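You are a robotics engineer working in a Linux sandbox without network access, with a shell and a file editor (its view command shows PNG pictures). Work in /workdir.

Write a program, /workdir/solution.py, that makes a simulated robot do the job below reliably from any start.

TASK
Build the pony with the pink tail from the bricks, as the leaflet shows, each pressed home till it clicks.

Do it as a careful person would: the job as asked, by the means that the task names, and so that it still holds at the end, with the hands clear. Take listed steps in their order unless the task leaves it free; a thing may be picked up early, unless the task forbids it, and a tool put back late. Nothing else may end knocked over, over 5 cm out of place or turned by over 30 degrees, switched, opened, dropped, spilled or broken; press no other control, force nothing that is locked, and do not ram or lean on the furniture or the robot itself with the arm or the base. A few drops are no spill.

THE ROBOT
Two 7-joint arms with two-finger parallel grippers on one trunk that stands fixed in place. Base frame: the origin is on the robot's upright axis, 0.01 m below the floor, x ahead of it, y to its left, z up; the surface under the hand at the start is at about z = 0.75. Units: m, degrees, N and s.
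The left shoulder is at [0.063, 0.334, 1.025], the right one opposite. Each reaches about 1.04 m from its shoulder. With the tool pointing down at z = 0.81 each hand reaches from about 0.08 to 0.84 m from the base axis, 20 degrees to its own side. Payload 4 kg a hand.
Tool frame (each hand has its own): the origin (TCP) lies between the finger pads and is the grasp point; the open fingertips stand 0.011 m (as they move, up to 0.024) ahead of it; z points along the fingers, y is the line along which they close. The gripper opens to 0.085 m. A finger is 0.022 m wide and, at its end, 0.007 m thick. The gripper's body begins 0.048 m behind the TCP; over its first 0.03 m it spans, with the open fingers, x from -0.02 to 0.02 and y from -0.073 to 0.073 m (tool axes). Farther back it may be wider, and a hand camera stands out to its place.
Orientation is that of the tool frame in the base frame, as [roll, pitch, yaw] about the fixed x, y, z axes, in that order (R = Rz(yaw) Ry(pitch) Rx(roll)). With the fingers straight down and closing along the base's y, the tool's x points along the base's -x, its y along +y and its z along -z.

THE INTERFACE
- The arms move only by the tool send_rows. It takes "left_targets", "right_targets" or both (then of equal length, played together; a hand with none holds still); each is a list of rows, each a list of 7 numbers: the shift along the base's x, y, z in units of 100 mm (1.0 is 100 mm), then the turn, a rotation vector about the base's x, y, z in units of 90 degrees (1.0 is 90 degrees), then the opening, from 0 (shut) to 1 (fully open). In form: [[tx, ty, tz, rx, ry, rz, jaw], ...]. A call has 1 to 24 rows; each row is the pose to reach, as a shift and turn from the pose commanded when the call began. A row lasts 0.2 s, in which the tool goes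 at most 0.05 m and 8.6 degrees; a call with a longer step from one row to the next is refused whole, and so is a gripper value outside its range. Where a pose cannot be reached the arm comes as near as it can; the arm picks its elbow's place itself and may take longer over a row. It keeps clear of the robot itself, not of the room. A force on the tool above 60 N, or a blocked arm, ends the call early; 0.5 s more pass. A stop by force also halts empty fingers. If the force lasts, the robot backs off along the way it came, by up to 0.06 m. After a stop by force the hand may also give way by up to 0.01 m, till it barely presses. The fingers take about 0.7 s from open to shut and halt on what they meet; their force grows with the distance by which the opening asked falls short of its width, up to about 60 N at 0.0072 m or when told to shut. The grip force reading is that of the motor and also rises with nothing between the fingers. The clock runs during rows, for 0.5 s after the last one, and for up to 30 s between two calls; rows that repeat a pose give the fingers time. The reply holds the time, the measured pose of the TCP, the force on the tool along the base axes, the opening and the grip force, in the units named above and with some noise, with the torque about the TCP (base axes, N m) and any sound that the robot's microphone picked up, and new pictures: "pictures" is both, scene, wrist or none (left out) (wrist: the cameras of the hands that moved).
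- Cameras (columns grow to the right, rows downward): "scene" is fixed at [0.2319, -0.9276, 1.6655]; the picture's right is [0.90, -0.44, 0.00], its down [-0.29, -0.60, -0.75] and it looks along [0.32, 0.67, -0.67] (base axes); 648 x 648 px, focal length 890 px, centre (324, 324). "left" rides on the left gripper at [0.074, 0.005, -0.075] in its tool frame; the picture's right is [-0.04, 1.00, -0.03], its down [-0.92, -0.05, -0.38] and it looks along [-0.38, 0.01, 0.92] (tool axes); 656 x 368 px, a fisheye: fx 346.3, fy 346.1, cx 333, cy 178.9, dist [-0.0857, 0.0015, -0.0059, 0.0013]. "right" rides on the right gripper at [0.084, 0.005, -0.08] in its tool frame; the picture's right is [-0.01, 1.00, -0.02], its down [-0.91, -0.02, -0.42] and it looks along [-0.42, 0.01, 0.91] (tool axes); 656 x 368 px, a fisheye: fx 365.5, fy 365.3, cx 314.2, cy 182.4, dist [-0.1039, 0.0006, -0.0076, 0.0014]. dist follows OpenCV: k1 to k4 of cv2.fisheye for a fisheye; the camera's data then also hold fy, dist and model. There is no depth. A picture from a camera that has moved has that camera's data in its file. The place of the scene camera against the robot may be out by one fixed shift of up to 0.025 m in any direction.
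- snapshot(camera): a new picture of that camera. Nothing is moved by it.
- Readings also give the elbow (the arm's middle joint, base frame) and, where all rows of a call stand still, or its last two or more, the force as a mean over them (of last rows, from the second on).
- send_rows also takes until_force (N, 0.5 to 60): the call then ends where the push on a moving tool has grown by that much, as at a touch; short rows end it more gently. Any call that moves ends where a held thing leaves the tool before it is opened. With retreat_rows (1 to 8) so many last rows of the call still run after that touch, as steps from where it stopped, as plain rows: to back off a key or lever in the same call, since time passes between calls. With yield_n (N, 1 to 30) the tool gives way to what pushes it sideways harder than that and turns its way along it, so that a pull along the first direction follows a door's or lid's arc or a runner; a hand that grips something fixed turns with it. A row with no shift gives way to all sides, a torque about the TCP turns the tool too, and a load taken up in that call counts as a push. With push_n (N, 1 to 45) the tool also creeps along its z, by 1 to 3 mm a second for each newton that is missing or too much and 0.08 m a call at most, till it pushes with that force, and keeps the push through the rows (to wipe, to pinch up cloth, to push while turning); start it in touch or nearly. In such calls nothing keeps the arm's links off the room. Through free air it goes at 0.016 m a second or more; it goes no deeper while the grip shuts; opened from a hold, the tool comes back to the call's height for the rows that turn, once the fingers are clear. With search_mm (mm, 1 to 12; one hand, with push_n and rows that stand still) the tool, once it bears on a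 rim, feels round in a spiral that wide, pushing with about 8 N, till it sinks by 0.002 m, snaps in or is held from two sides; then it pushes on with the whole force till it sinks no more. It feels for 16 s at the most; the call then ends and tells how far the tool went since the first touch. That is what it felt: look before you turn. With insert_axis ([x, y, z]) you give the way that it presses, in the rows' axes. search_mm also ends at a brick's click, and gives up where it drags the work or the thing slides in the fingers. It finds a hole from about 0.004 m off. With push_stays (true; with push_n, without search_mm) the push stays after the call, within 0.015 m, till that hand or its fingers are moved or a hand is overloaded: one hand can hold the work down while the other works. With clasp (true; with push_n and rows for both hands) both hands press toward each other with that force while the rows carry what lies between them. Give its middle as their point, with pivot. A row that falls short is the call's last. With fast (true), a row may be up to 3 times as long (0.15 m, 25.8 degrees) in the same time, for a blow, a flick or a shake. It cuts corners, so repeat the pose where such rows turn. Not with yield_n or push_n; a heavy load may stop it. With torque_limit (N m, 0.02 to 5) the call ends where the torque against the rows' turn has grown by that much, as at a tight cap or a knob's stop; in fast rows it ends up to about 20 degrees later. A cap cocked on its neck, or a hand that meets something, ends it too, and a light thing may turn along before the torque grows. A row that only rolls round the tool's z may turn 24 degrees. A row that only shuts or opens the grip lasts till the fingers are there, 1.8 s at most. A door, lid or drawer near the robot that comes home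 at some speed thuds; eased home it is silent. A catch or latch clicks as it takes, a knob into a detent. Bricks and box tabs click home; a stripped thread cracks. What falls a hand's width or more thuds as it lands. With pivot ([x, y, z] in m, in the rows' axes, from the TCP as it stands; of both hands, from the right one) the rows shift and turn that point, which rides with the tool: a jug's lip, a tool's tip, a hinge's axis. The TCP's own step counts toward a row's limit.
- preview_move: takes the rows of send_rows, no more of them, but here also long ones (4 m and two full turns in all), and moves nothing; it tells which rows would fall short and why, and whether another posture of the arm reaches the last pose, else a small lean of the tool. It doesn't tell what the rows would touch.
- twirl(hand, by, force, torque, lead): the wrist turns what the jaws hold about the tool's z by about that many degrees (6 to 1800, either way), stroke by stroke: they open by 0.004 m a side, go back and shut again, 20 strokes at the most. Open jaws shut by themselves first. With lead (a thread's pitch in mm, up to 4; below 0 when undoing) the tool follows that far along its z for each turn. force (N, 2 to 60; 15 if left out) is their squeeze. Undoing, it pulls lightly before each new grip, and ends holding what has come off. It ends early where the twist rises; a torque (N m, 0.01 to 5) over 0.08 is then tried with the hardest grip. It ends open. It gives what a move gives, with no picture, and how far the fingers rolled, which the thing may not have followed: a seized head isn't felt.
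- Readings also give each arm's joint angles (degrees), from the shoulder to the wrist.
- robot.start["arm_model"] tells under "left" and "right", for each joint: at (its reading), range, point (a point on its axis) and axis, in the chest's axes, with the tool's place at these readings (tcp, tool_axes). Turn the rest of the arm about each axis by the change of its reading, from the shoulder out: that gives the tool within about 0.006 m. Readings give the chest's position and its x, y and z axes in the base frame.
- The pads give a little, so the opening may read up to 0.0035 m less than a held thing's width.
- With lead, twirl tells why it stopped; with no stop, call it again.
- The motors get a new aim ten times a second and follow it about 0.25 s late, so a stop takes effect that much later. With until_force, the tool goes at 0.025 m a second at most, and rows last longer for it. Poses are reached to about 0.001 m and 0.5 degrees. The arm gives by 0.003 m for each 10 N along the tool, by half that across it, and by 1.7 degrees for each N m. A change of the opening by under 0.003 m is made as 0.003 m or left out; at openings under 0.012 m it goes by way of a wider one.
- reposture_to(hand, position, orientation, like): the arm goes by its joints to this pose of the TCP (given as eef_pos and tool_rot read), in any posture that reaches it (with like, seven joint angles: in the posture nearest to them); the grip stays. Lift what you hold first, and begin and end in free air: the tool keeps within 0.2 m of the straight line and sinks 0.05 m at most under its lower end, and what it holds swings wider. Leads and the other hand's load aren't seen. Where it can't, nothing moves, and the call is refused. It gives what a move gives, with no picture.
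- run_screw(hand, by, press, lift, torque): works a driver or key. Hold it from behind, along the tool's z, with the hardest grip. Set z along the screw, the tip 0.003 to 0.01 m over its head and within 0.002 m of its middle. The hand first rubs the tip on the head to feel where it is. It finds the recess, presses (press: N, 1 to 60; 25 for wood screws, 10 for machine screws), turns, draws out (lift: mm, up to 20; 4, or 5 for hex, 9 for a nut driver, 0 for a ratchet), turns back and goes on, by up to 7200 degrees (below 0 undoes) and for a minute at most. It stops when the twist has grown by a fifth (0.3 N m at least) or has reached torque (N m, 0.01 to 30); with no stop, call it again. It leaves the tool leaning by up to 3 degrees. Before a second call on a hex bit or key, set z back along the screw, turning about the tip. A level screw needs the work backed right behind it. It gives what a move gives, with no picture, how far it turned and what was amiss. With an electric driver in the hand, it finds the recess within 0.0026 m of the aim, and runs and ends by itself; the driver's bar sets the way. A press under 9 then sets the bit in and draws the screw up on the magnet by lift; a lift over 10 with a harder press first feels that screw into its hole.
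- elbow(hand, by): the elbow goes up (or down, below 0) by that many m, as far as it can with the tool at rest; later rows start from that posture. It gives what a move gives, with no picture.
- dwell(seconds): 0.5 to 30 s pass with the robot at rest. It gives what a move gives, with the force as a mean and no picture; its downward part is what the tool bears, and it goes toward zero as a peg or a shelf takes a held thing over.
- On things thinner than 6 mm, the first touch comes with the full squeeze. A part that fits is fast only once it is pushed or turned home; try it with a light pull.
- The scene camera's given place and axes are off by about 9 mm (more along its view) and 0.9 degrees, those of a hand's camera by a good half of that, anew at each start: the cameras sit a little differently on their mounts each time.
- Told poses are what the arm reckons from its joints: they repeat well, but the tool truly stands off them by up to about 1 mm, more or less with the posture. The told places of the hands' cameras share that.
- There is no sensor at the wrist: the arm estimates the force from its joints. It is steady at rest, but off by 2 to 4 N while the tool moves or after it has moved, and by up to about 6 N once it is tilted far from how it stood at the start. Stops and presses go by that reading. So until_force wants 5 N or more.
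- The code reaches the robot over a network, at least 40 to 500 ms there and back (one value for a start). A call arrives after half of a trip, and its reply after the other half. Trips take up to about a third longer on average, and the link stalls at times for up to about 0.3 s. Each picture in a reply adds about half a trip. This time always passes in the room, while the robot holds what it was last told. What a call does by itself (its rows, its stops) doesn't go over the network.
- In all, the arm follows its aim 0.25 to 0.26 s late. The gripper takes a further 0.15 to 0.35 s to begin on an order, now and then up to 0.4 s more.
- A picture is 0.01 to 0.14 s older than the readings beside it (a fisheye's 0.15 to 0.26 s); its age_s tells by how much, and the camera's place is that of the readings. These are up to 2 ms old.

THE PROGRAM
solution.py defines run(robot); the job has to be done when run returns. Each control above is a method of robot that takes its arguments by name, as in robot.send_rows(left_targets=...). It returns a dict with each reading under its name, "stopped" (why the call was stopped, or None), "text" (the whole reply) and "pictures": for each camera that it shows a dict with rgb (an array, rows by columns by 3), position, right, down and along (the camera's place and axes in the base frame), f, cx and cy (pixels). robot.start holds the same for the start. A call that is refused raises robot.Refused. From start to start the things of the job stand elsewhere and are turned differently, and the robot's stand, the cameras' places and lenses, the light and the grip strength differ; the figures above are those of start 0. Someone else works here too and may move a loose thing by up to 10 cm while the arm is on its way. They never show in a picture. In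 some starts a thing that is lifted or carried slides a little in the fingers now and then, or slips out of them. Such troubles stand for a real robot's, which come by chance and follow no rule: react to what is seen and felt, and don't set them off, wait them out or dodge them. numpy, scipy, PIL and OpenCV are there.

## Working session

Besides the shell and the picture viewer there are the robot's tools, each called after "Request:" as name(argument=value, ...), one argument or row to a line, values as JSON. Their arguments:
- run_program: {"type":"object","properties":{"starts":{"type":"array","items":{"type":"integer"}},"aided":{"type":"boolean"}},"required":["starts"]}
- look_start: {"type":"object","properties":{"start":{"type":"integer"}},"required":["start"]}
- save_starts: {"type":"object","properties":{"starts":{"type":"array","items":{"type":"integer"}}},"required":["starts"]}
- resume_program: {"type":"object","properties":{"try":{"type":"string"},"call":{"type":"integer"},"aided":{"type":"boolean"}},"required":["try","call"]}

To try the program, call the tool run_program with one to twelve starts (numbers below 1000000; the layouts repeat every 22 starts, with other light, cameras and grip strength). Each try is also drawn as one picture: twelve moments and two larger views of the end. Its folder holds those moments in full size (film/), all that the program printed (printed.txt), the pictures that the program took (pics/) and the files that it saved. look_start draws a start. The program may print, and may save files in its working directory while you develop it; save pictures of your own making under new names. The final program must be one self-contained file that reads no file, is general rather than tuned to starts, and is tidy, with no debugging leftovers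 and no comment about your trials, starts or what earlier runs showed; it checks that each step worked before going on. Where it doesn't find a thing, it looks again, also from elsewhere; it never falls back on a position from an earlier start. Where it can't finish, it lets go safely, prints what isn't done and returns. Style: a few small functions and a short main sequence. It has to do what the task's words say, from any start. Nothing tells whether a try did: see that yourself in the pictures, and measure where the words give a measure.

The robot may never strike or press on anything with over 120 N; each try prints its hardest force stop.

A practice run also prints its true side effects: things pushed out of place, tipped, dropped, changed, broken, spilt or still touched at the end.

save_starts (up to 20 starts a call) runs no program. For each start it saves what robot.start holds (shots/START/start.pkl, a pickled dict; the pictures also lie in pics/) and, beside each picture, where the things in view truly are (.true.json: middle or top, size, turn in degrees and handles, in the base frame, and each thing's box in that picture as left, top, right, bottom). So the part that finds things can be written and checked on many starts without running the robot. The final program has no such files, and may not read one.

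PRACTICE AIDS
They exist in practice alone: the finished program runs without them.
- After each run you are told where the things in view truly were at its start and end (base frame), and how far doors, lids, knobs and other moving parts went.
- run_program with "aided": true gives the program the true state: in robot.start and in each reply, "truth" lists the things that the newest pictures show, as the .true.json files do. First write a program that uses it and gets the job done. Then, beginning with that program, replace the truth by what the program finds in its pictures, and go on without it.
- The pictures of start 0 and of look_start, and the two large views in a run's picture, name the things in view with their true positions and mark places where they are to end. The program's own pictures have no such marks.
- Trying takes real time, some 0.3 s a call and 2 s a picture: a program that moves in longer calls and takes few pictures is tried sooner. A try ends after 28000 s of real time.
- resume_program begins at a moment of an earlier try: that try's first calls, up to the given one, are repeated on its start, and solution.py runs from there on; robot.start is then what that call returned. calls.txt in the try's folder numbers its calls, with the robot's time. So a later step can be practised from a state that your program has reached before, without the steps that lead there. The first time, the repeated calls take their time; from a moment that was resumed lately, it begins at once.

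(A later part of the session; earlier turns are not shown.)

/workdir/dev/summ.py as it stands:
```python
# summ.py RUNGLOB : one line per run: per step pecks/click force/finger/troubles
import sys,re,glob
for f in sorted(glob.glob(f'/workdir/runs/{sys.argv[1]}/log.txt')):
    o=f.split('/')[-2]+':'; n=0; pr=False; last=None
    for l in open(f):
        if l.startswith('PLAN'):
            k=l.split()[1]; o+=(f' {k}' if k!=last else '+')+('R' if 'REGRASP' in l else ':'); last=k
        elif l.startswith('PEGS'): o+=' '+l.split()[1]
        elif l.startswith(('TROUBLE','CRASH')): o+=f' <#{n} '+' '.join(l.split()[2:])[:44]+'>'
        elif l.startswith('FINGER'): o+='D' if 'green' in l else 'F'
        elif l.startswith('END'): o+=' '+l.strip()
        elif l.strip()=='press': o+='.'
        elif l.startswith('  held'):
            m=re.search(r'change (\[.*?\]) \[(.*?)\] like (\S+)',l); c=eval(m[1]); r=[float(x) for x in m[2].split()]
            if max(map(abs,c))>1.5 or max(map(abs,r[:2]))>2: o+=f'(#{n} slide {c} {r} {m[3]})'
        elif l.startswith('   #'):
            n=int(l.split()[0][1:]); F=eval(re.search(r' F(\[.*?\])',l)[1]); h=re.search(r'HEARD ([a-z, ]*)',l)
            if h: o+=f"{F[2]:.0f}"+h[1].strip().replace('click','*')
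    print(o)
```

Request:
run_program(
  starts=[143,144,145,146,147,148,149,150,152,153,154,155],
)

```text
start 143: the program ran to its end; ended at 1457 s after 635 calls; force stops 0; side effects: none; picture: runs/038_start143/film.png
truly, at the start (base frame, m): green base plate middle [0.689, 0.039, 0.75], turned -55.0 degrees; purple two-by-two brick middle [0.762, -0.324, 0.757], turned 85.0 degrees; purple two-by-two brick middle [0.575, 0.197, 0.757], turned 67.0 degrees; pink round brick middle [0.826, 0.255, 0.757], turned 88.0 degrees; white two-by-two brick middle [0.748, -0.255, 0.757], turned -95.0 degrees; white two-by-two brick middle [0.739, -0.159, 0.757], turned -77.0 degrees; pink round brick middle [0.573, -0.203, 0.757], turned 119.0 degrees; white two-by-six brick middle [0.634, 0.225, 0.757], turned 107.0 degrees; pink two-by-two sloped brick middle [0.697, -0.106, 0.757], turned -79.0 degrees; white two-by-two sloped brick middle [0.773, 0.204, 0.757], turned -59.0 degrees; teal two-by-two building plate middle [0.711, 0.297, 0.75], turned 113.0 degrees; white two-by-two brick middle [0.585, -0.136, 0.757], turned 114.0 degrees; yellow two-by-two building tile middle [0.632, 0.309, 0.748], turned -84.0 degrees; white two-by-two brick middle [0.839, 0.312, 0.757], turned 63.0 degrees; white two-by-three brick middle [0.872, 0.204, 0.757], turned -79.0 degrees; pink two-by-two sloped brick middle [0.804, -0.207, 0.757], turned -62.0 degrees
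truly, at the end (base frame, m): green base plate middle [0.633, -0.007, 0.75], turned -79.0 degrees; purple two-by-two brick middle [0.642, -0.054, 0.763], turned 101.0 degrees; purple two-by-two brick middle [0.63, 0.009, 0.763], turned -79.0 degrees; pink round brick middle [0.624, 0.04, 0.782], turned 11.0 degrees; white two-by-two brick middle [0.643, -0.054, 0.84], turned -79.0 degrees; white two-by-two brick middle [0.642, -0.054, 0.821], turned -79.0 degrees; pink round brick middle [0.624, 0.04, 0.763], turned 101.0 degrees; white two-by-six brick middle [0.636, -0.023, 0.801], turned 101.0 degrees; pink two-by-two sloped brick middle [0.624, 0.04, 0.801], turned 101.0 degrees; white two-by-two sloped brick middle [0.63, 0.009, 0.821], turned 101.0 degrees; teal two-by-two building plate middle [0.636, -0.023, 0.814], turned 11.0 degrees; white two-by-two brick middle [0.63, 0.009, 0.782], turned 101.0 degrees; yellow two-by-two building tile middle [0.636, -0.022, 0.819], turned -169.0 degrees; white two-by-two brick middle [0.642, -0.054, 0.782], turned 11.0 degrees; white two-by-three brick middle [0.644, -0.062, 0.859], turned -79.0 degrees; pink two-by-two sloped brick middle [0.643, -0.054, 0.878], turned 101.0 degrees
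Trying again: the left hand didn't get to its goal.
Trying again: the yellow tile slipped out of the fingers.
Trying again: the yellow tile lies differently.
The pony is built, with every piece pressed home.

start 144: the program ran to its end; ended at 1155 s after 525 calls; force stops 0; side effects: none; picture: runs/038_start144/film.png
truly, at the start (base frame, m): green base plate middle [0.683, 0.028, 0.751], turned -64.0 degrees; purple two-by-two brick middle [0.667, -0.251, 0.757], turned 103.0 degrees; purple two-by-two brick middle [0.566, -0.199, 0.757], turned 81.0 degrees; pink round brick middle [0.804, -0.132, 0.757], turned 88.0 degrees; white two-by-two brick middle [0.761, -0.299, 0.757], turned -86.0 degrees; white two-by-two brick middle [0.752, -0.111, 0.757], turned -94.0 degrees; pink round brick middle [0.678, -0.115, 0.757], turned 69.0 degrees; white two-by-six brick middle [0.638, 0.201, 0.757], turned 108.0 degrees; pink two-by-two sloped brick middle [0.627, -0.302, 0.757], turned -103.0 degrees; white two-by-two sloped brick middle [0.91, 0.266, 0.757], turned -95.0 degrees; teal two-by-two building plate middle [0.746, 0.183, 0.751], turned 140.0 degrees; white two-by-two brick middle [0.539, 0.233, 0.757], turned 74.0 degrees; yellow two-by-two building tile middle [0.622, 0.306, 0.749], turned -72.0 degrees; white two-by-two brick middle [0.779, 0.1, 0.757], turned 113.0 degrees; white two-by-three brick middle [0.694, 0.3, 0.757], turned 79.0 degrees; pink two-by-two sloped brick middle [0.857, 0.159, 0.757], turned -44.0 degrees
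truly, at the end (base frame, m): green base plate middle [0.645, 0.003, 0.751], turned -81.0 degrees; purple two-by-two brick middle [0.652, -0.045, 0.764], turned 99.0 degrees; purple two-by-two brick middle [0.642, 0.018, 0.764], turned 9.0 degrees; pink round brick middle [0.637, 0.05, 0.764], turned 99.0 degrees; white two-by-two brick middle [0.653, -0.045, 0.84], turned -81.0 degrees; white two-by-two brick middle [0.652, -0.045, 0.783], turned -81.0 degrees; pink round brick middle [0.637, 0.05, 0.783], turned 9.0 degrees; white two-by-six brick middle [0.647, -0.013, 0.802], turned 99.0 degrees; pink two-by-two sloped brick middle [0.653, -0.045, 0.879], turned 99.0 degrees; white two-by-two sloped brick middle [0.642, 0.019, 0.821], turned 99.0 degrees; teal two-by-two building plate middle [0.647, -0.013, 0.815], turned 99.0 degrees; white two-by-two brick middle [0.652, -0.045, 0.821], turned 9.0 degrees; yellow two-by-two building tile middle [0.647, -0.013, 0.819], turned -171.0 degrees; white two-by-two brick middle [0.642, 0.019, 0.783], turned 9.0 degrees; white two-by-three brick middle [0.654, -0.053, 0.86], turned -81.0 degrees; pink two-by-two sloped brick middle [0.637, 0.05, 0.802], turned 99.0 degrees
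The pony is built, with every piece pressed home.

start 145: the program ran to its end; ended at 958 s after 446 calls; force stops 0; side effects: none; picture: runs/038_start145/film.png
truly, at the start (base frame, m): green base plate middle [0.718, 0.051, 0.741], turned -107.0 degrees; purple two-by-two brick middle [0.738, -0.242, 0.748], turned 68.0 degrees; purple two-by-two brick middle [0.54, -0.082, 0.748], turned 140.0 degrees; pink round brick middle [0.548, -0.219, 0.748], turned 101.0 degrees; white two-by-two brick middle [0.572, 0.21, 0.748], turned -91.0 degrees; white two-by-two brick middle [0.523, 0.244, 0.748], turned -81.0 degrees; pink round brick middle [0.65, -0.188, 0.748], turned 90.0 degrees; white two-by-six brick middle [0.641, 0.192, 0.748], turned 106.0 degrees; pink two-by-two sloped brick middle [0.77, 0.21, 0.748], turned -63.0 degrees; white two-by-two sloped brick middle [0.798, 0.343, 0.748], turned -105.0 degrees; teal two-by-two building plate middle [0.705, 0.221, 0.741], turned 96.0 degrees; white two-by-two brick middle [0.617, -0.041, 0.748], turned 123.0 degrees; yellow two-by-two building tile middle [0.596, 0.336, 0.739], turned -86.0 degrees; white two-by-two brick middle [0.72, 0.329, 0.748], turned 96.0 degrees; white two-by-three brick middle [0.601, 0.094, 0.748], turned -66.0 degrees; pink two-by-two sloped brick middle [0.638, -0.278, 0.748], turned -45.0 degrees
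truly, at the end (base frame, m): green base plate middle [0.715, 0.049, 0.741], turned -106.0 degrees; purple two-by-two brick middle [0.702, 0.003, 0.754], turned 74.0 degrees; purple two-by-two brick middle [0.72, 0.064, 0.754], turned 164.0 degrees; pink round brick middle [0.728, 0.095, 0.754], turned 164.0 degrees; white two-by-two brick middle [0.702, 0.003, 0.773], turned -106.0 degrees; white two-by-two brick middle [0.702, 0.003, 0.812], turned -16.0 degrees; pink round brick middle [0.728, 0.095, 0.773], turned 164.0 degrees; white two-by-six brick middle [0.711, 0.033, 0.793], turned 74.0 degrees; pink two-by-two sloped brick middle [0.702, 0.003, 0.87], turned 74.0 degrees; white two-by-two sloped brick middle [0.72, 0.064, 0.812], turned 74.0 degrees; white two-by-two brick middle [0.72, 0.064, 0.773], turned 164.0 degrees; yellow two-by-two building tile middle [0.711, 0.033, 0.81], turned 164.0 degrees; white two-by-two brick middle [0.702, 0.003, 0.831], turned 74.0 degrees; white two-by-three brick middle [0.699, -0.005, 0.85], turned -106.0 degrees; pink two-by-two sloped brick middle [0.728, 0.095, 0.793], turned 74.0 degrees; red round brick middle [0.734, -0.032, 0.754], turned 33.0 degrees
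The pony is built, with every piece pressed home.

start 146: the program ran to its end; ended at 924 s after 460 calls; force stops 0; side effects: none; picture: runs/038_start146/film.png
truly, at the start (base frame, m): green base plate middle [0.708, -0.04, 0.745], turned -84.0 degrees; purple two-by-two brick middle [0.742, -0.282, 0.751], turned 76.0 degrees; purple two-by-two brick middle [0.776, 0.141, 0.751], turned 116.0 degrees; pink round brick middle [0.846, 0.251, 0.751], turned 116.0 degrees; white two-by-two brick middle [0.605, 0.265, 0.751], turned -49.0 degrees; white two-by-two brick middle [0.81, 0.048, 0.751], turned -79.0 degrees; pink round brick middle [0.854, 0.153, 0.751], turned 107.0 degrees; white two-by-six brick middle [0.625, 0.127, 0.751], turned 86.0 degrees; pink two-by-two sloped brick middle [0.572, -0.111, 0.751], turned -114.0 degrees; white two-by-two sloped brick middle [0.691, -0.394, 0.751], turned -91.0 degrees; teal two-by-two building plate middle [0.784, 0.259, 0.745], turned 107.0 degrees; white two-by-two brick middle [0.823, -0.331, 0.751], turned 57.0 degrees; yellow two-by-two building tile middle [0.728, 0.107, 0.743], turned -87.0 degrees; white two-by-two brick middle [0.56, -0.286, 0.751], turned 109.0 degrees; white two-by-three brick middle [0.573, -0.358, 0.751], turned 33.0 degrees; pink two-by-two sloped brick middle [0.535, -0.167, 0.751], turned -102.0 degrees
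truly, at the end (base frame, m): green base plate middle [0.707, -0.036, 0.745], turned -85.0 degrees; purple two-by-two brick middle [0.711, -0.084, 0.758], turned 95.0 degrees; purple two-by-two brick middle [0.705, -0.02, 0.758], turned 5.0 degrees; pink round brick middle [0.703, 0.012, 0.758], turned 95.0 degrees; white two-by-two brick middle [0.705, -0.02, 0.777], turned -85.0 degrees; white two-by-two brick middle [0.712, -0.084, 0.834], turned -85.0 degrees; pink round brick middle [0.702, 0.012, 0.777], turned 5.0 degrees; white two-by-six brick middle [0.708, -0.052, 0.796], turned 95.0 degrees; pink two-by-two sloped brick middle [0.702, 0.012, 0.796], turned 95.0 degrees; white two-by-two sloped brick middle [0.706, -0.02, 0.815], turned 95.0 degrees; teal two-by-two building plate middle [0.708, -0.052, 0.809], turned 5.0 degrees; white two-by-two brick middle [0.711, -0.084, 0.777], turned 95.0 degrees; yellow two-by-two building tile middle [0.708, -0.052, 0.813], turned -175.0 degrees; white two-by-two brick middle [0.711, -0.084, 0.815], turned 95.0 degrees; white two-by-three brick middle [0.712, -0.092, 0.854], turned 95.0 degrees; pink two-by-two sloped brick middle [0.712, -0.084, 0.873], turned 95.0 degrees
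The pony is built, with every piece pressed home.

start 147: the program ran to its end; ended at 1092 s after 524 calls; force stops 0; side effects: none; picture: runs/038_start147/film.png
truly, at the start (base frame, m): green base plate middle [0.687, -0.152, 0.744], turned -134.0 degrees; purple two-by-two brick middle [0.607, -0.282, 0.751], turned 98.0 degrees; purple two-by-two brick middle [0.609, 0.223, 0.751], turned 71.0 degrees; pink round brick middle [0.774, -0.337, 0.751], turned 103.0 degrees; white two-by-two brick middle [0.68, -0.362, 0.751], turned -69.0 degrees; white two-by-two brick middle [0.506, -0.343, 0.751], turned -117.0 degrees; pink round brick middle [0.679, -0.019, 0.751], turned 46.0 degrees; white two-by-six brick middle [0.531, 0.067, 0.751], turned 86.0 degrees; pink two-by-two sloped brick middle [0.656, 0.096, 0.751], turned -72.0 degrees; white two-by-two sloped brick middle [0.766, 0.058, 0.751], turned -101.0 degrees; teal two-by-two building plate middle [0.681, 0.223, 0.744], turned 72.0 degrees; white two-by-two brick middle [0.649, 0.153, 0.751], turned 89.0 degrees; yellow two-by-two building tile middle [0.718, 0.149, 0.742], turned -93.0 degrees; white two-by-two brick middle [0.525, -0.402, 0.751], turned 98.0 degrees; white two-by-three brick middle [0.725, -0.284, 0.751], turned 160.0 degrees; pink two-by-two sloped brick middle [0.599, -0.353, 0.751], turned -117.0 degrees
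truly, at the end (base frame, m): green base plate middle [0.693, -0.149, 0.744], turned -133.0 degrees; purple two-by-two brick middle [0.66, -0.185, 0.757], turned 137.0 degrees; purple two-by-two brick middle [0.703, -0.138, 0.757], turned 47.0 degrees; pink round brick middle [0.725, -0.114, 0.776], turned 137.0 degrees; white two-by-two brick middle [0.703, -0.138, 0.776], turned -43.0 degrees; white two-by-two brick middle [0.66, -0.185, 0.776], turned -43.0 degrees; pink round brick middle [0.725, -0.114, 0.757], turned 47.0 degrees; white two-by-six brick middle [0.682, -0.161, 0.795], turned 47.0 degrees; pink two-by-two sloped brick middle [0.66, -0.185, 0.872], turned 47.0 degrees; white two-by-two sloped brick middle [0.704, -0.138, 0.815], turned 47.0 degrees; white two-by-two brick middle [0.66, -0.185, 0.834], turned 47.0 degrees; yellow two-by-two building tile middle [0.682, -0.161, 0.813], turned 137.0 degrees; white two-by-two brick middle [0.66, -0.185, 0.815], turned 137.0 degrees; white two-by-three brick middle [0.655, -0.191, 0.853], turned 47.0 degrees; pink two-by-two sloped brick middle [0.725, -0.114, 0.796], turned 47.0 degrees; red round brick middle [0.658, -0.128, 0.757], turned -125.0 degrees
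Trying again: the white 2x2 brick is no longer where it was.
Trying again: the right hand didn't get to its goal.
The pony is built, with every piece pressed home.

start 148: the program ran to its end; ended at 1730 s after 757 calls; force stops 0; side effects: pony on the floor; picture: runs/038_start148/film.png
truly, at the start (base frame, m): green base plate middle [0.738, -0.086, 0.736], turned -99.0 degrees; purple two-by-two brick middle [0.65, -0.227, 0.742], turned 100.0 degrees; purple two-by-two brick middle [0.567, -0.372, 0.742], turned 110.0 degrees; pink round brick middle [0.814, -0.342, 0.742], turned 109.0 degrees; white two-by-two brick middle [0.609, 0.21, 0.742], turned -117.0 degrees; white two-by-two brick middle [0.608, -0.304, 0.742], turned -84.0 degrees; pink round brick middle [0.539, -0.231, 0.742], turned 65.0 degrees; white two-by-six brick middle [0.594, -0.013, 0.742], turned 76.0 degrees; pink two-by-two sloped brick middle [0.833, 0.179, 0.742], turned -79.0 degrees; white two-by-two sloped brick middle [0.738, -0.317, 0.742], turned -93.0 degrees; teal two-by-two building plate middle [0.721, 0.154, 0.736], turned 61.0 degrees; white two-by-two brick middle [0.744, 0.222, 0.742], turned 75.0 degrees; yellow two-by-two building tile middle [0.696, 0.24, 0.734], turned -118.0 degrees; white two-by-two brick middle [0.637, -0.157, 0.742], turned 80.0 degrees; white two-by-three brick middle [0.73, -0.214, 0.742], turned -108.0 degrees; pink two-by-two sloped brick middle [0.777, 0.098, 0.742], turned -80.0 degrees
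truly, at the end (base frame, m): green base plate middle [0.681, -0.083, 0.736], turned -115.0 degrees; purple two-by-two brick middle [0.688, -0.069, 0.748], turned 155.0 degrees; purple two-by-two brick middle [0.661, -0.127, 0.748], turned 155.0 degrees; pink round brick middle [0.701, -0.04, 0.768], turned 155.0 degrees; white two-by-two brick middle [0.661, -0.127, 0.806], turned -115.0 degrees; white two-by-two brick middle [0.688, -0.069, 0.768], turned -25.0 degrees; pink round brick middle [0.701, -0.04, 0.748], turned 65.0 degrees; white two-by-six brick middle [0.675, -0.098, 0.787], turned 65.0 degrees; pink two-by-two sloped brick middle [0.661, -0.127, 0.864], turned 65.0 degrees; white two-by-two sloped brick middle [0.688, -0.069, 0.806], turned 65.0 degrees; teal two-by-two building plate middle [0.675, -0.098, 0.8], turned 65.0 degrees; white two-by-two brick middle [0.661, -0.127, 0.825], turned 65.0 degrees; yellow two-by-two building tile middle [0.675, -0.098, 0.804], turned 155.0 degrees; white two-by-two brick middle [0.661, -0.127, 0.768], turned 65.0 degrees; white two-by-three brick middle [0.658, -0.134, 0.844], turned -115.0 degrees; pink two-by-two sloped brick middle [0.701, -0.04, 0.787], turned 65.0 degrees
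Trying again: the pink slope slipped out of the fingers.
Trying again: the fingers missed the yellow 1x1 round brick.
Trying again: the yellow 1x1 round brick slipped out of the fingers.
The pony isn't finished: the yellow 1x1 round brick wasn't found. Still to go on: yellow 1x1 round brick.

start 149: the program ran to its end; ended at 1098 s after 535 calls; force stops 0; side effects: none; picture: runs/038_start149/film.png
truly, at the start (base frame, m): green base plate middle [0.726, -0.054, 0.744], turned -102.0 degrees; purple two-by-two brick middle [0.9, 0.167, 0.75], turned 104.0 degrees; purple two-by-two brick middle [0.655, -0.158, 0.75], turned 96.0 degrees; pink round brick middle [0.708, -0.172, 0.75], turned 85.0 degrees; white two-by-two brick middle [0.763, -0.337, 0.75], turned -124.0 degrees; white two-by-two brick middle [0.677, -0.325, 0.75], turned -70.0 degrees; pink round brick middle [0.671, -0.239, 0.75], turned 135.0 degrees; white two-by-six brick middle [0.64, 0.169, 0.75], turned 73.0 degrees; pink two-by-two sloped brick middle [0.72, -0.247, 0.75], turned -101.0 degrees; white two-by-two sloped brick middle [0.542, 0.123, 0.75], turned -94.0 degrees; teal two-by-two building plate middle [0.696, 0.287, 0.744], turned 83.0 degrees; white two-by-two brick middle [0.542, 0.01, 0.75], turned 111.0 degrees; yellow two-by-two building tile middle [0.726, 0.211, 0.742], turned -108.0 degrees; white two-by-two brick middle [0.582, -0.225, 0.75], turned 138.0 degrees; white two-by-three brick middle [0.529, -0.181, 0.75], turned -91.0 degrees; pink two-by-two sloped brick middle [0.844, 0.305, 0.75], turned -65.0 degrees
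truly, at the end (base frame, m): green base plate middle [0.69, -0.05, 0.744], turned -104.0 degrees; purple two-by-two brick middle [0.679, -0.096, 0.757], turned 166.0 degrees; purple two-by-two brick middle [0.694, -0.034, 0.757], turned 166.0 degrees; pink round brick middle [0.702, -0.003, 0.757], turned 76.0 degrees; white two-by-two brick middle [0.679, -0.096, 0.814], turned -14.0 degrees; white two-by-two brick middle [0.679, -0.096, 0.776], turned -104.0 degrees; pink round brick middle [0.702, -0.003, 0.776], turned 166.0 degrees; white two-by-six brick middle [0.687, -0.065, 0.795], turned 76.0 degrees; pink two-by-two sloped brick middle [0.702, -0.003, 0.795], turned 76.0 degrees; white two-by-two sloped brick middle [0.694, -0.034, 0.814], turned 76.0 degrees; teal two-by-two building plate middle [0.687, -0.065, 0.808], turned 76.0 degrees; white two-by-two brick middle [0.694, -0.034, 0.776], turned 166.0 degrees; yellow two-by-two building tile middle [0.687, -0.065, 0.812], turned 167.0 degrees; white two-by-two brick middle [0.679, -0.096, 0.833], turned 166.0 degrees; white two-by-three brick middle [0.677, -0.104, 0.853], turned -104.0 degrees; pink two-by-two sloped brick middle [0.679, -0.096, 0.872], turned 76.0 degrees
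The pony is built, with every piece pressed home.

start 150: the program ran to its end; ended at 1140 s after 506 calls; force stops 0; side effects: none; picture: runs/038_start150/film.png
truly, at the start (base frame, m): green base plate middle [0.689, -0.115, 0.743], turned -77.0 degrees; purple two-by-two brick middle [0.748, -0.368, 0.749], turned 81.0 degrees; purple two-by-two brick middle [0.538, -0.197, 0.749], turned 108.0 degrees; pink round brick middle [0.557, -0.407, 0.749], turned 98.0 degrees; white two-by-two brick middle [0.813, 0.067, 0.749], turned -84.0 degrees; white two-by-two brick middle [0.713, -0.244, 0.749], turned -89.0 degrees; pink round brick middle [0.938, 0.175, 0.749], turned 88.0 degrees; white two-by-six brick middle [0.662, 0.069, 0.749], turned 71.0 degrees; pink two-by-two sloped brick middle [0.543, -0.133, 0.749], turned -58.0 degrees; white two-by-two sloped brick middle [0.731, 0.091, 0.749], turned -86.0 degrees; teal two-by-two building plate middle [0.804, 0.187, 0.743], turned 97.0 degrees; white two-by-two brick middle [0.635, 0.155, 0.749], turned 88.0 degrees; yellow two-by-two building tile middle [0.652, 0.215, 0.741], turned -102.0 degrees; white two-by-two brick middle [0.619, -0.301, 0.749], turned 97.0 degrees; white two-by-three brick middle [0.75, 0.212, 0.749], turned -94.0 degrees; pink two-by-two sloped brick middle [0.552, 0.13, 0.749], turned -69.0 degrees
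truly, at the end (base frame, m): green base plate middle [0.667, -0.118, 0.743], turned -83.0 degrees; purple two-by-two brick middle [0.672, -0.166, 0.756], turned 97.0 degrees; purple two-by-two brick middle [0.665, -0.102, 0.756], turned 97.0 degrees; pink round brick middle [0.661, -0.071, 0.756], turned 97.0 degrees; white two-by-two brick middle [0.665, -0.102, 0.775], turned -174.0 degrees; white two-by-two brick middle [0.672, -0.166, 0.775], turned -83.0 degrees; pink round brick middle [0.661, -0.071, 0.775], turned 6.0 degrees; white two-by-six brick middle [0.669, -0.134, 0.794], turned 96.0 degrees; pink two-by-two sloped brick middle [0.661, -0.071, 0.794], turned 96.0 degrees; white two-by-two sloped brick middle [0.665, -0.102, 0.813], turned 97.0 degrees; teal two-by-two building plate middle [0.669, -0.134, 0.807], turned 7.0 degrees; white two-by-two brick middle [0.672, -0.166, 0.813], turned 6.0 degrees; yellow two-by-two building tile middle [0.669, -0.134, 0.811], turned -173.0 degrees; white two-by-two brick middle [0.672, -0.166, 0.832], turned 96.0 degrees; white two-by-three brick middle [0.673, -0.174, 0.852], turned -84.0 degrees; pink two-by-two sloped brick middle [0.672, -0.166, 0.871], turned 97.0 degrees
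The pony is built, with every piece pressed home.

start 152: the program ran to its end; ended at 1272 s after 610 calls; force stops 0; side effects: none; picture: runs/038_start152/film.png
truly, at the start (base frame, m): green base plate middle [0.724, 0.022, 0.753], turned -69.0 degrees; purple two-by-two brick middle [0.737, 0.194, 0.76], turned 127.0 degrees; purple two-by-two brick middle [0.665, -0.127, 0.76], turned 68.0 degrees; pink round brick middle [0.759, -0.114, 0.76], turned 92.0 degrees; white two-by-two brick middle [0.756, -0.29, 0.76], turned -70.0 degrees; white two-by-two brick middle [0.569, -0.156, 0.76], turned -102.0 degrees; pink round brick middle [0.759, -0.199, 0.76], turned 87.0 degrees; white two-by-six brick middle [0.626, 0.23, 0.76], turned 100.0 degrees; pink two-by-two sloped brick middle [0.667, -0.265, 0.76], turned -137.0 degrees; white two-by-two sloped brick middle [0.803, 0.321, 0.76], turned -58.0 degrees; teal two-by-two building plate middle [0.738, 0.33, 0.753], turned 73.0 degrees; white two-by-two brick middle [0.637, 0.355, 0.76], turned 107.0 degrees; yellow two-by-two building tile middle [0.538, 0.256, 0.751], turned -117.0 degrees; white two-by-two brick middle [0.658, -0.196, 0.76], turned 87.0 degrees; white two-by-three brick middle [0.674, 0.148, 0.76], turned 78.0 degrees; pink two-by-two sloped brick middle [0.619, -0.101, 0.76], turned -45.0 degrees
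truly, at the end (base frame, m): green base plate middle [0.686, 0.005, 0.753], turned -85.0 degrees; purple two-by-two brick middle [0.69, -0.043, 0.766], turned 5.0 degrees; purple two-by-two brick middle [0.685, 0.021, 0.766], turned 5.0 degrees; pink round brick middle [0.682, 0.053, 0.785], turned 95.0 degrees; white two-by-two brick middle [0.69, -0.043, 0.843], turned 5.0 degrees; white two-by-two brick middle [0.685, 0.021, 0.785], turned -175.0 degrees; pink round brick middle [0.682, 0.053, 0.766], turned 95.0 degrees; white two-by-six brick middle [0.687, -0.011, 0.805], turned 95.0 degrees; pink two-by-two sloped brick middle [0.682, 0.053, 0.805], turned 95.0 degrees; white two-by-two sloped brick middle [0.685, 0.021, 0.824], turned 95.0 degrees; teal two-by-two building plate middle [0.687, -0.011, 0.817], turned 5.0 degrees; white two-by-two brick middle [0.69, -0.043, 0.824], turned 5.0 degrees; yellow two-by-two building tile middle [0.687, -0.011, 0.822], turned 95.0 degrees; white two-by-two brick middle [0.69, -0.043, 0.785], turned 95.0 degrees; white two-by-three brick middle [0.69, -0.051, 0.862], turned 95.0 degrees; pink two-by-two sloped brick middle [0.69, -0.043, 0.881], turned 95.0 degrees
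Trying again: the pink slope is no longer where it was.
The pony is built, with every piece pressed home.

start 153: the program ran to its end; ended at 1141 s after 516 calls; force stops 0; side effects: none; picture: runs/038_start153/film.png
truly, at the start (base frame, m): green base plate middle [0.681, -0.048, 0.746], turned -77.0 degrees; purple two-by-two brick middle [0.859, -0.174, 0.752], turned 97.0 degrees; purple two-by-two brick middle [0.727, -0.164, 0.752], turned 74.0 degrees; pink round brick middle [0.82, 0.087, 0.752], turned 76.0 degrees; white two-by-two brick middle [0.741, -0.354, 0.752], turned -120.0 degrees; white two-by-two brick middle [0.537, -0.235, 0.752], turned -114.0 degrees; pink round brick middle [0.706, -0.264, 0.752], turned 79.0 degrees; white two-by-six brick middle [0.654, 0.127, 0.752], turned 79.0 degrees; pink two-by-two sloped brick middle [0.721, 0.272, 0.752], turned -74.0 degrees; white two-by-two sloped brick middle [0.682, -0.368, 0.752], turned -120.0 degrees; teal two-by-two building plate middle [0.656, 0.268, 0.746], turned 86.0 degrees; white two-by-two brick middle [0.808, 0.174, 0.752], turned 119.0 degrees; yellow two-by-two building tile middle [0.713, 0.137, 0.743], turned -112.0 degrees; white two-by-two brick middle [0.642, -0.267, 0.752], turned 100.0 degrees; white two-by-three brick middle [0.771, -0.21, 0.752], turned -115.0 degrees; pink two-by-two sloped brick middle [0.549, 0.198, 0.752], turned -107.0 degrees
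truly, at the end (base frame, m): green base plate middle [0.68, -0.05, 0.746], turned -78.0 degrees; purple two-by-two brick middle [0.69, -0.096, 0.758], turned 102.0 degrees; purple two-by-two brick middle [0.677, -0.034, 0.758], turned 12.0 degrees; pink round brick middle [0.67, -0.002, 0.778], turned 12.0 degrees; white two-by-two brick middle [0.69, -0.096, 0.835], turned -78.0 degrees; white two-by-two brick middle [0.677, -0.034, 0.778], turned -168.0 degrees; pink round brick middle [0.67, -0.003, 0.758], turned 102.0 degrees; white two-by-six brick middle [0.683, -0.065, 0.797], turned 102.0 degrees; pink two-by-two sloped brick middle [0.69, -0.096, 0.874], turned 102.0 degrees; white two-by-two sloped brick middle [0.677, -0.034, 0.816], turned 102.0 degrees; teal two-by-two building plate middle [0.683, -0.065, 0.81], turned 12.0 degrees; white two-by-two brick middle [0.69, -0.096, 0.816], turned 12.0 degrees; yellow two-by-two building tile middle [0.683, -0.065, 0.814], turned 102.0 degrees; white two-by-two brick middle [0.69, -0.096, 0.778], turned 102.0 degrees; white two-by-three brick middle [0.692, -0.104, 0.854], turned -78.0 degrees; pink two-by-two sloped brick middle [0.67, -0.002, 0.797], turned 102.0 degrees
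Trying again: the fingers missed the white slope.
The pony is built, with every piece pressed home.

start 154: the program ran to its end; ended at 898 s after 471 calls; force stops 0; side effects: none; picture: runs/038_start154/film.png
truly, at the start (base frame, m): green base plate middle [0.673, -0.129, 0.755], turned -108.0 degrees; purple two-by-two brick middle [0.603, 0.186, 0.762], turned 122.0 degrees; purple two-by-two brick middle [0.729, 0.243, 0.762], turned 70.0 degrees; pink round brick middle [0.536, -0.188, 0.762], turned 96.0 degrees; white two-by-two brick middle [0.687, -0.253, 0.762], turned -85.0 degrees; white two-by-two brick middle [0.523, 0.147, 0.762], turned -86.0 degrees; pink round brick middle [0.71, 0.042, 0.762], turned 78.0 degrees; white two-by-six brick middle [0.661, 0.125, 0.762], turned 79.0 degrees; pink two-by-two sloped brick middle [0.607, -0.391, 0.762], turned -87.0 degrees; white two-by-two sloped brick middle [0.531, -0.288, 0.762], turned -75.0 degrees; teal two-by-two building plate middle [0.714, 0.099, 0.755], turned 55.0 degrees; white two-by-two brick middle [0.513, -0.387, 0.762], turned 64.0 degrees; yellow two-by-two building tile middle [0.658, 0.029, 0.753], turned -78.0 degrees; white two-by-two brick middle [0.835, 0.226, 0.762], turned 91.0 degrees; white two-by-three brick middle [0.534, 0.088, 0.762], turned 175.0 degrees; pink two-by-two sloped brick middle [0.669, 0.227, 0.762], turned -98.0 degrees
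truly, at the end (base frame, m): green base plate middle [0.669, -0.132, 0.755], turned -107.0 degrees; purple two-by-two brick middle [0.673, -0.117, 0.768], turned 163.0 degrees; purple two-by-two brick middle [0.655, -0.178, 0.768], turned 73.0 degrees; pink round brick middle [0.682, -0.086, 0.768], turned 163.0 degrees; white two-by-two brick middle [0.655, -0.178, 0.826], turned -106.0 degrees; white two-by-two brick middle [0.655, -0.178, 0.787], turned -106.0 degrees; pink round brick middle [0.682, -0.086, 0.787], turned 73.0 degrees; white two-by-six brick middle [0.664, -0.148, 0.806], turned 73.0 degrees; pink two-by-two sloped brick middle [0.682, -0.086, 0.806], turned 73.0 degrees; white two-by-two sloped brick middle [0.673, -0.117, 0.826], turned 73.0 degrees; teal two-by-two building plate middle [0.664, -0.148, 0.819], turned 73.0 degrees; white two-by-two brick middle [0.673, -0.117, 0.787], turned 163.0 degrees; yellow two-by-two building tile middle [0.664, -0.148, 0.823], turned 74.0 degrees; white two-by-two brick middle [0.655, -0.178, 0.845], turned 74.0 degrees; white two-by-three brick middle [0.653, -0.186, 0.864], turned 73.0 degrees; pink two-by-two sloped brick middle [0.655, -0.178, 0.883], turned 73.0 degrees
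The pony is built, with every piece pressed home.

start 155: the program ran to its end; ended at 1153 s after 525 calls; force stops 0; side effects: none; picture: runs/038_start155/film.png
truly, at the start (base frame, m): green base plate middle [0.684, 0.017, 0.736], turned -95.0 degrees; purple two-by-two brick middle [0.505, 0.315, 0.743], turned 96.0 degrees; purple two-by-two brick middle [0.859, -0.251, 0.743], turned 115.0 degrees; pink round brick middle [0.538, -0.156, 0.743], turned 99.0 degrees; white two-by-two brick middle [0.656, -0.129, 0.743], turned -39.0 degrees; white two-by-two brick middle [0.811, -0.084, 0.743], turned -89.0 degrees; pink round brick middle [0.562, -0.083, 0.743], turned 127.0 degrees; white two-by-six brick middle [0.629, 0.175, 0.743], turned 80.0 degrees; pink two-by-two sloped brick middle [0.543, 0.189, 0.743], turned -81.0 degrees; white two-by-two sloped brick middle [0.768, 0.226, 0.743], turned -82.0 degrees; teal two-by-two building plate middle [0.649, 0.284, 0.736], turned 109.0 degrees; white two-by-two brick middle [0.697, 0.163, 0.743], turned 81.0 degrees; yellow two-by-two building tile middle [0.753, 0.14, 0.734], turned -85.0 degrees; white two-by-two brick middle [0.586, -0.199, 0.743], turned 58.0 degrees; white two-by-three brick middle [0.789, -0.293, 0.743], turned -84.0 degrees; pink two-by-two sloped brick middle [0.82, -0.148, 0.743], turned -107.0 degrees
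truly, at the end (base frame, m): green base plate middle [0.683, 0.017, 0.736], turned -94.0 degrees; purple two-by-two brick middle [0.68, -0.031, 0.749], turned 86.0 degrees; purple two-by-two brick middle [0.685, 0.033, 0.749], turned 176.0 degrees; pink round brick middle [0.687, 0.064, 0.768], turned 176.0 degrees; white two-by-two brick middle [0.685, 0.033, 0.768], turned -4.0 degrees; white two-by-two brick middle [0.68, -0.031, 0.807], turned -4.0 degrees; pink round brick middle [0.687, 0.064, 0.749], turned 176.0 degrees; white two-by-six brick middle [0.682, 0.001, 0.787], turned 86.0 degrees; pink two-by-two sloped brick middle [0.687, 0.064, 0.787], turned 85.0 degrees; white two-by-two sloped brick middle [0.685, 0.033, 0.807], turned 86.0 degrees; teal two-by-two building plate middle [0.682, 0.001, 0.8], turned 86.0 degrees; white two-by-two brick middle [0.68, -0.031, 0.826], turned 86.0 degrees; yellow two-by-two building tile middle [0.682, 0.001, 0.805], turned -94.0 degrees; white two-by-two brick middle [0.68, -0.031, 0.768], turned 86.0 degrees; white two-by-three brick middle [0.679, -0.039, 0.845], turned -94.0 degrees; pink two-by-two sloped brick middle [0.68, -0.031, 0.864], turned 86.0 degrees
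Trying again: the teal plate slipped out of the fingers.
Trying again: the yellow 1x1 round brick slipped out of the fingers.
The pony is built, with every piece pressed home.
```

```bash
cd /workdir && python dev/summ.py '038_*' | sed -E 's/ [0-9]+:\.-?[0-9]+\*//g' | cut -c1-700; grep -n -E "^(PLAN 1[4-9]|NOPLAN|TROUBLE|FINGER)|FIND.*[1-9] of" runs/038_start148/log.txt | cut -c1-250;  grep -B12 -A3 "TROUBLE the yellow 1x1 round brick slipped" runs/038_start148/log.txt | cut -c1-260
```

```text
038_start143: byyrr 6R+:.11* 8R+:.10* 12:0thud <#309 left hand didn't get to its goal> <#310 yellow tile slipped out of the fingers>+R+R+R <#405 yellow tile lies differently>+R+:(#442 slide [-3.8, -0.2, -0.4] [0.0, -0.1, -0.0] 0.49).9* 14R+:.9* 16:...12* 17RD+RD+:D+:..6* END 2219 s 139 pics
038_start144: rybry 5:..14* 6R+:..13* 8R+:.20* 12:(#354 slide [1.6, 0.0, 1.3] [0.0, 0.0, -0.1] 0.63).17* 14R+:.14* 17RD+:D+:.7* END 1866 s 98 pics
038_start145: yrryb 8R+:.7* 14R+:.9* END 1601 s 89 pics
038_start146: rbryy 15:...1* 18:...2* END 1577 s 95 pics
038_start147: yrbry 6:..9* 8R+:.10* 11: <#284 white 2x2 brick is no longer where it was>+:.10* 12R+:.11* 13:..8* 14R+:.10* 16: <#431 right hand didn't get to its goal>+:.11* END 1783 s 108 pics
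038_start148: rybry 2:..8* 6R+:...9* 12:D+:D+R+:...9* 14R <#407 pink slope slipped out of the fingers>+R+:.11* 15:..5* 16: <#481 fingers missed the yellow 1x1 round brick>+:0thud <#504 yellow 1x1 round brick slipped out of the fi>-0thud, thud, thud+:.8* <#754 yellow 1x1 round brick wasn't found> END 2444 s 198 pics
038_start149: ryybr 2R+:.11* 6R+:..11* 8R+:.11* 9R+:.13* 12RD+:.12* 14R+:.13* END 1729 s 108 pics
038_start150: rbyry 1:..13* 8R+:.16* 16:..9* 17:D+:.4*1popF.9* END 1828 s 96 pics
038_start152: yrbyr 6R+:.14* 7:.F.F. 8R+R+:.20*, * 12:.F.16* 14R <#429 pink slope is no longer where it was>+R+:.20* 16:...7*0pop-2pop2*, * 17RD+:D+:.6* 19:..9* END 2159 s 113 pics
038_start153: byyrr 1:..12* 8: <#233 fingers missed the white slope>+:.14* 10:..14* 14R+:.10* 15:..6* 17:....4* END 1866 s 106 pics
038_start154: yrryb 12:...14* 14R+:.11* END 1584 s 92 pics
038_start155: yrryb 8R+:.14* 9: <#264 teal plate slipped out of the fingers>+:.17* 14R+:.18* 18: <#475 yellow 1x1 round brick slipped out of the fi>+:.8* END 1825 s 101 pics
462:FINGER green plate left touch az-8 tilt58 reach0.564 cost4.7 at[695.0, -127.0, 730.0] up1.00
476:FINGER green plate right touch az-16 tilt58 reach0.466 cost4.8 at[669.0, -106.0, 730.0] up1.00
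578:PLAN 14 pink slope | left  az11 tilt26 reach0.657 cost5.8 at[833.0, 179.0, 730.0] up1.00 -> left down az30 tilt26 reach0.583 cost0.9 at[600.0, -5.0, 730.0] up1.00 REGRASP 2 s
588:TROUBLE the pink slope slipped out of the fingers
604:FIND effort 1 4 views 3 s 1 of 1 ['pink slope [655.0, 22.0, 730.0] [0. 0. 1.] [0.62, 0.53, 0.53]']
605:PLAN 14 pink slope | left  az-23 tilt26 reach0.529 cost0.8 at[655.0, 22.0, 730.0] up1.00 -> left down az-30 tilt26 reach0.494 cost0.4 at[600.0, -5.0, 730.0] up1.00 REGRASP 3 s
616:PLAN 14 pink slope | right  az-30 tilt18 reach0.590 cost0.6 at[600.0, -5.0, 730.0] up1.00 -> right  az65 tilt18 reach0.589 cost1.1 at[661.0, -126.0, 852.0] up1.00 final 0 s
646:PLAN 15 red 1x1 round brick | right  az0 tilt18 reach0.388 cost0.3 at[550.0, -326.0, 730.0] up1.00 -> right  az-10 tilt18 reach0.573 cost1.0 at[664.0, -136.0, 871.0] up1.00 final 0 s
686:PLAN 16 yellow 1x1 round brick | left  az-60 tilt26 reach0.636 cost0.4 at[748.0, 51.0, 730.0] up1.00 -> left  az-25 tilt26 reach0.631 cost1.5 at[650.0, -130.0, 871.0] up1.00 final 0 s
695:TROUBLE the fingers missed the yellow 1x1 round brick
711:FIND effort 1 4 views 1 s 1 of 1 ['yellow 1x1 round brick [792.0, 8.0, 730.0] [0. 0. 1.] [0.79, 0.7, 0.68]']
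712:PLAN 16 yellow 1x1 round brick | right  az75 tilt18 reach0.612 cost0.5 at[564.0, 148.0, 730.0] up1.00 -> right  az-25 tilt18 reach0.581 cost1.5 at[651.0, -130.0, 871.0] up1.00 final 0 s
722:TROUBLE the yellow 1x1 round brick slipped out of the fingers
830:PLAN 16 yellow 1x1 round brick | left  az-15 tilt26 reach0.659 cost1.0 at[792.0, 8.0, 730.0] up1.00 -> left  az-25 tilt26 reach0.632 cost1.6 at[651.0, -131.0, 871.0] up1.00 final 0 s
860:PLAN 17 blue 1x1 round brick | right  az45 tilt42 reach0.534 cost1.3 at[627.0, 158.0, 730.0] up1.00 -> right  az95 tilt42 reach0.647 cost4.1 at[688.0, -165.0, 737.0] up1.00 final 0 s
887:PLAN 18 red 1x1 round brick | left  az-30 tilt26 reach0.430 cost0.4 at[582.0, 97.0, 730.0] up1.00 -> left  az-24 tilt26 reach0.570 cost2.1 at[641.0, -75.0, 737.0] up1.00 final 0 s
1024:TROUBLE the yellow 1x1 round brick wasn't found
   #495 t1123.1 send l {'pictures': 'wrist'} p[662.1, -16.1, 940.4] F[0.6, -1.1, -0.2] w0.0851 j[30, 45, -12, 65, 29, 54, -51] ez1.32  
FIND effort 1 4 views 1 s 1 of 1 ['yellow 1x1 round brick [792.0, 8.0, 730.0] [0. 0. 1.] [0.79, 0.7, 0.68]']
PLAN 16 yellow 1x1 round brick | right  az75 tilt18 reach0.612 cost0.5 at[564.0, 148.0, 730.0] up1.00 -> right  az-25 tilt18 reach0.581 cost1.5 at[651.0, -130.0, 871.0] up1.00 final 0 s
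   #496 t1128.7 send l {} p[500.3, 450.3, 1000.5] F[2.3, -2.9, -1.9] w0.0851 j[-40, 11, -23, 109, -4, 40, 21] ez1.44  
   #497 t1130.0 repo l {} p[500.4, 449.9, 1000.3] F[2.3, -2.9, -1.9] w0.0851 j[-40, 11, -23, 109, -4, 40, 21] ez1.44  
   #498 t1135.5 send r {} p[557.7, 123.7, 835.0] F[0.1, -0.6, -0.6] w0.0299 j[23, 55, -31, 69, 20, 46, 24] ez1.27  
   #499 t1136.8 send r {'pictures': 'wrist'} p[557.7, 123.5, 835.0] F[0.1, -0.6, -0.8] w0.0299 j[23, 55, -31, 69, 20, 46, 24] ez1.27  
   #500 t1138.3 send r {} p[558.9, 131.7, 805.6] F[1.9, -0.9, -0.8] w0.0299 j[24, 58, -30, 69, 20, 44, 24] ez1.25  
   #501 t1140.9 send r {'until_force': 12} p[561.7, 143.2, 763.0] F[0.5, -1.7, 0.0] w0.0299 j[26, 62, -28, 67, 21, 41, 23] ez1.22  
   #502 t1143.0 send r {} p[561.7, 143.0, 763.3] F[0.4, -1.7, 0.2] w0.0156 j[26, 62, -28, 68, 21, 41, 23] ez1.22  
   #503 t1145.0 send r {} p[558.9, 131.5, 806.9] F[2.1, -0.4, -0.7] w0.0156 j[24, 58, -30, 69, 20, 44, 24] ez1.25  
   #504 t1146.8 send r {} p[578.3, 75.1, 864.7] F[-0.4, 0.0, 0.1] w0.0 j[24, 47, -22, 76, 16, 42, 6] ez1.31 HEARD thud STOP stopped in row 5 (right hand): the held thing left the tool; the commanded pose is now the measured one
TROUBLE the yellow 1x1 round brick slipped out of the fingers
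   #505 t1148.7 send r {} p[574.5, 70.1, 914.2] F[1.0, -1.6, -0.1] w0.0 j[23, 43, -24, 74, 15, 48, 7] ez1.33 HEARD thud, thud, thud 
   #506 t1153.2 send r {} p[499.2, -450.6, 999.9] F[-0.7, -0.4, -0.8] w0.0 j[-30, 10, -11, 109, -8, 40, 25] ez1.44  
   #507 t1154.5 repo r {} p[499.7, -450.2, 999.8] F[-1.2, -0.7, -0.3] w0.0 j[-37, 11, -19, 109, -5, 40, 22] ez1.44  
```

```bash
cd /workdir && for f in runs/03[168]_*/log.txt; do grep -B1 "TROUBLE.*slipped" $f | tr '\n' ' ' | sed -E 's/ F\[[^]]*\]//g; s/ j\[[^]]*\] ez[0-9.]*//g; s/ out of the fingers/\n/g; s/STOP [^T]*//g' | sed "s|^|$(basename $(dirname $f)) |" | grep slipped; done | cut -c1-190
```

```text
031_start113    #348 t797.9 send r {} p[710.8, -216.2, 908.6] w0.0 HEARD thud TROUBLE the pink slope slipped
031_start122    #446 t992.9 send l {} p[569.1, 240.2, 847.5] w0.0  TROUBLE the yellow 1x1 round brick slipped
031_start125    #516 t1159.4 send l {'until_force': 10} p[695.1, -47.1, 810.1] w0.0  TROUBLE the yellow 1x1 round brick slipped
031_start126    #451 t891.2 send r {} p[634.8, -127.8, 971.3] w0.0 HEARD thud TROUBLE the red 1x1 round brick slipped
031_start130    #211 t499.0 send r {} p[725.5, -117.0, 851.0] w0.0  TROUBLE the white 2x2 brick slipped
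031_start130  --    #260 t601.3 send r {} p[710.7, -51.8, 871.3] w0.0  TROUBLE the white 2x2 brick slipped
031_start131    #248 t494.7 send r {} p[675.1, -184.1, 870.0] w0.0  TROUBLE the white slope slipped
031_start131  --    #459 t908.4 send r {} p[632.0, -35.1, 970.4] w0.0 HEARD thud TROUBLE the yellow 1x1 round brick slipped
036_start134    #69 t169.8 send r {} p[684.3, -230.6, 836.6] w0.0  TROUBLE the pink round brick slipped
036_start134  --    #257 t534.1 send r {} p[651.9, -89.8, 915.7] w0.0 HEARD thud TROUBLE the white 2x6 brick slipped
036_start135    #219 t473.0 send r {'until_force': 10} p[556.9, -115.5, 811.5] w0.0  TROUBLE the white slope slipped
036_start136    #365 t843.7 send r {} p[688.7, -50.5, 958.3] w0.0 HEARD thud TROUBLE the yellow 1x1 round brick slipped
036_start137    #309 t623.7 send r {} p[650.2, -82.3, 939.6] w0.0   TROUBLE the white 2x3 brick slipped
036_start137  --    #427 t853.8 send r {'until_force': 10} p[710.0, -118.9, 787.6] w0.0  TROUBLE the yellow 1x1 round brick slipped
036_start139    #202 t462.5 send l {} p[582.6, 101.1, 837.7] w0.0  TROUBLE the pink slope slipped
036_start141    #506 t1060.5 send r {'until_force': 10} p[695.8, -183.1, 832.3] w0.0  TROUBLE the yellow 1x1 round brick slipped
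038_start143    #310 t702.0 send l {} p[640.1, 166.4, 962.5] w0.0   TROUBLE the yellow tile slipped
038_start148    #407 t927.7 send l {} p[589.7, -6.2, 824.9] w0.0  TROUBLE the pink slope slipped
038_start148  --    #504 t1146.8 send r {} p[578.3, 75.1, 864.7] w0.0 HEARD thud TROUBLE the yellow 1x1 round brick slipped
038_start155    #264 t600.7 send l {} p[644.6, 298.0, 799.7] w0.0  TROUBLE the teal plate slipped
038_start155  --    #475 t1048.5 send l {} p[603.1, 201.3, 825.1] w0.0  TROUBLE the yellow 1x1 round brick slipped
```

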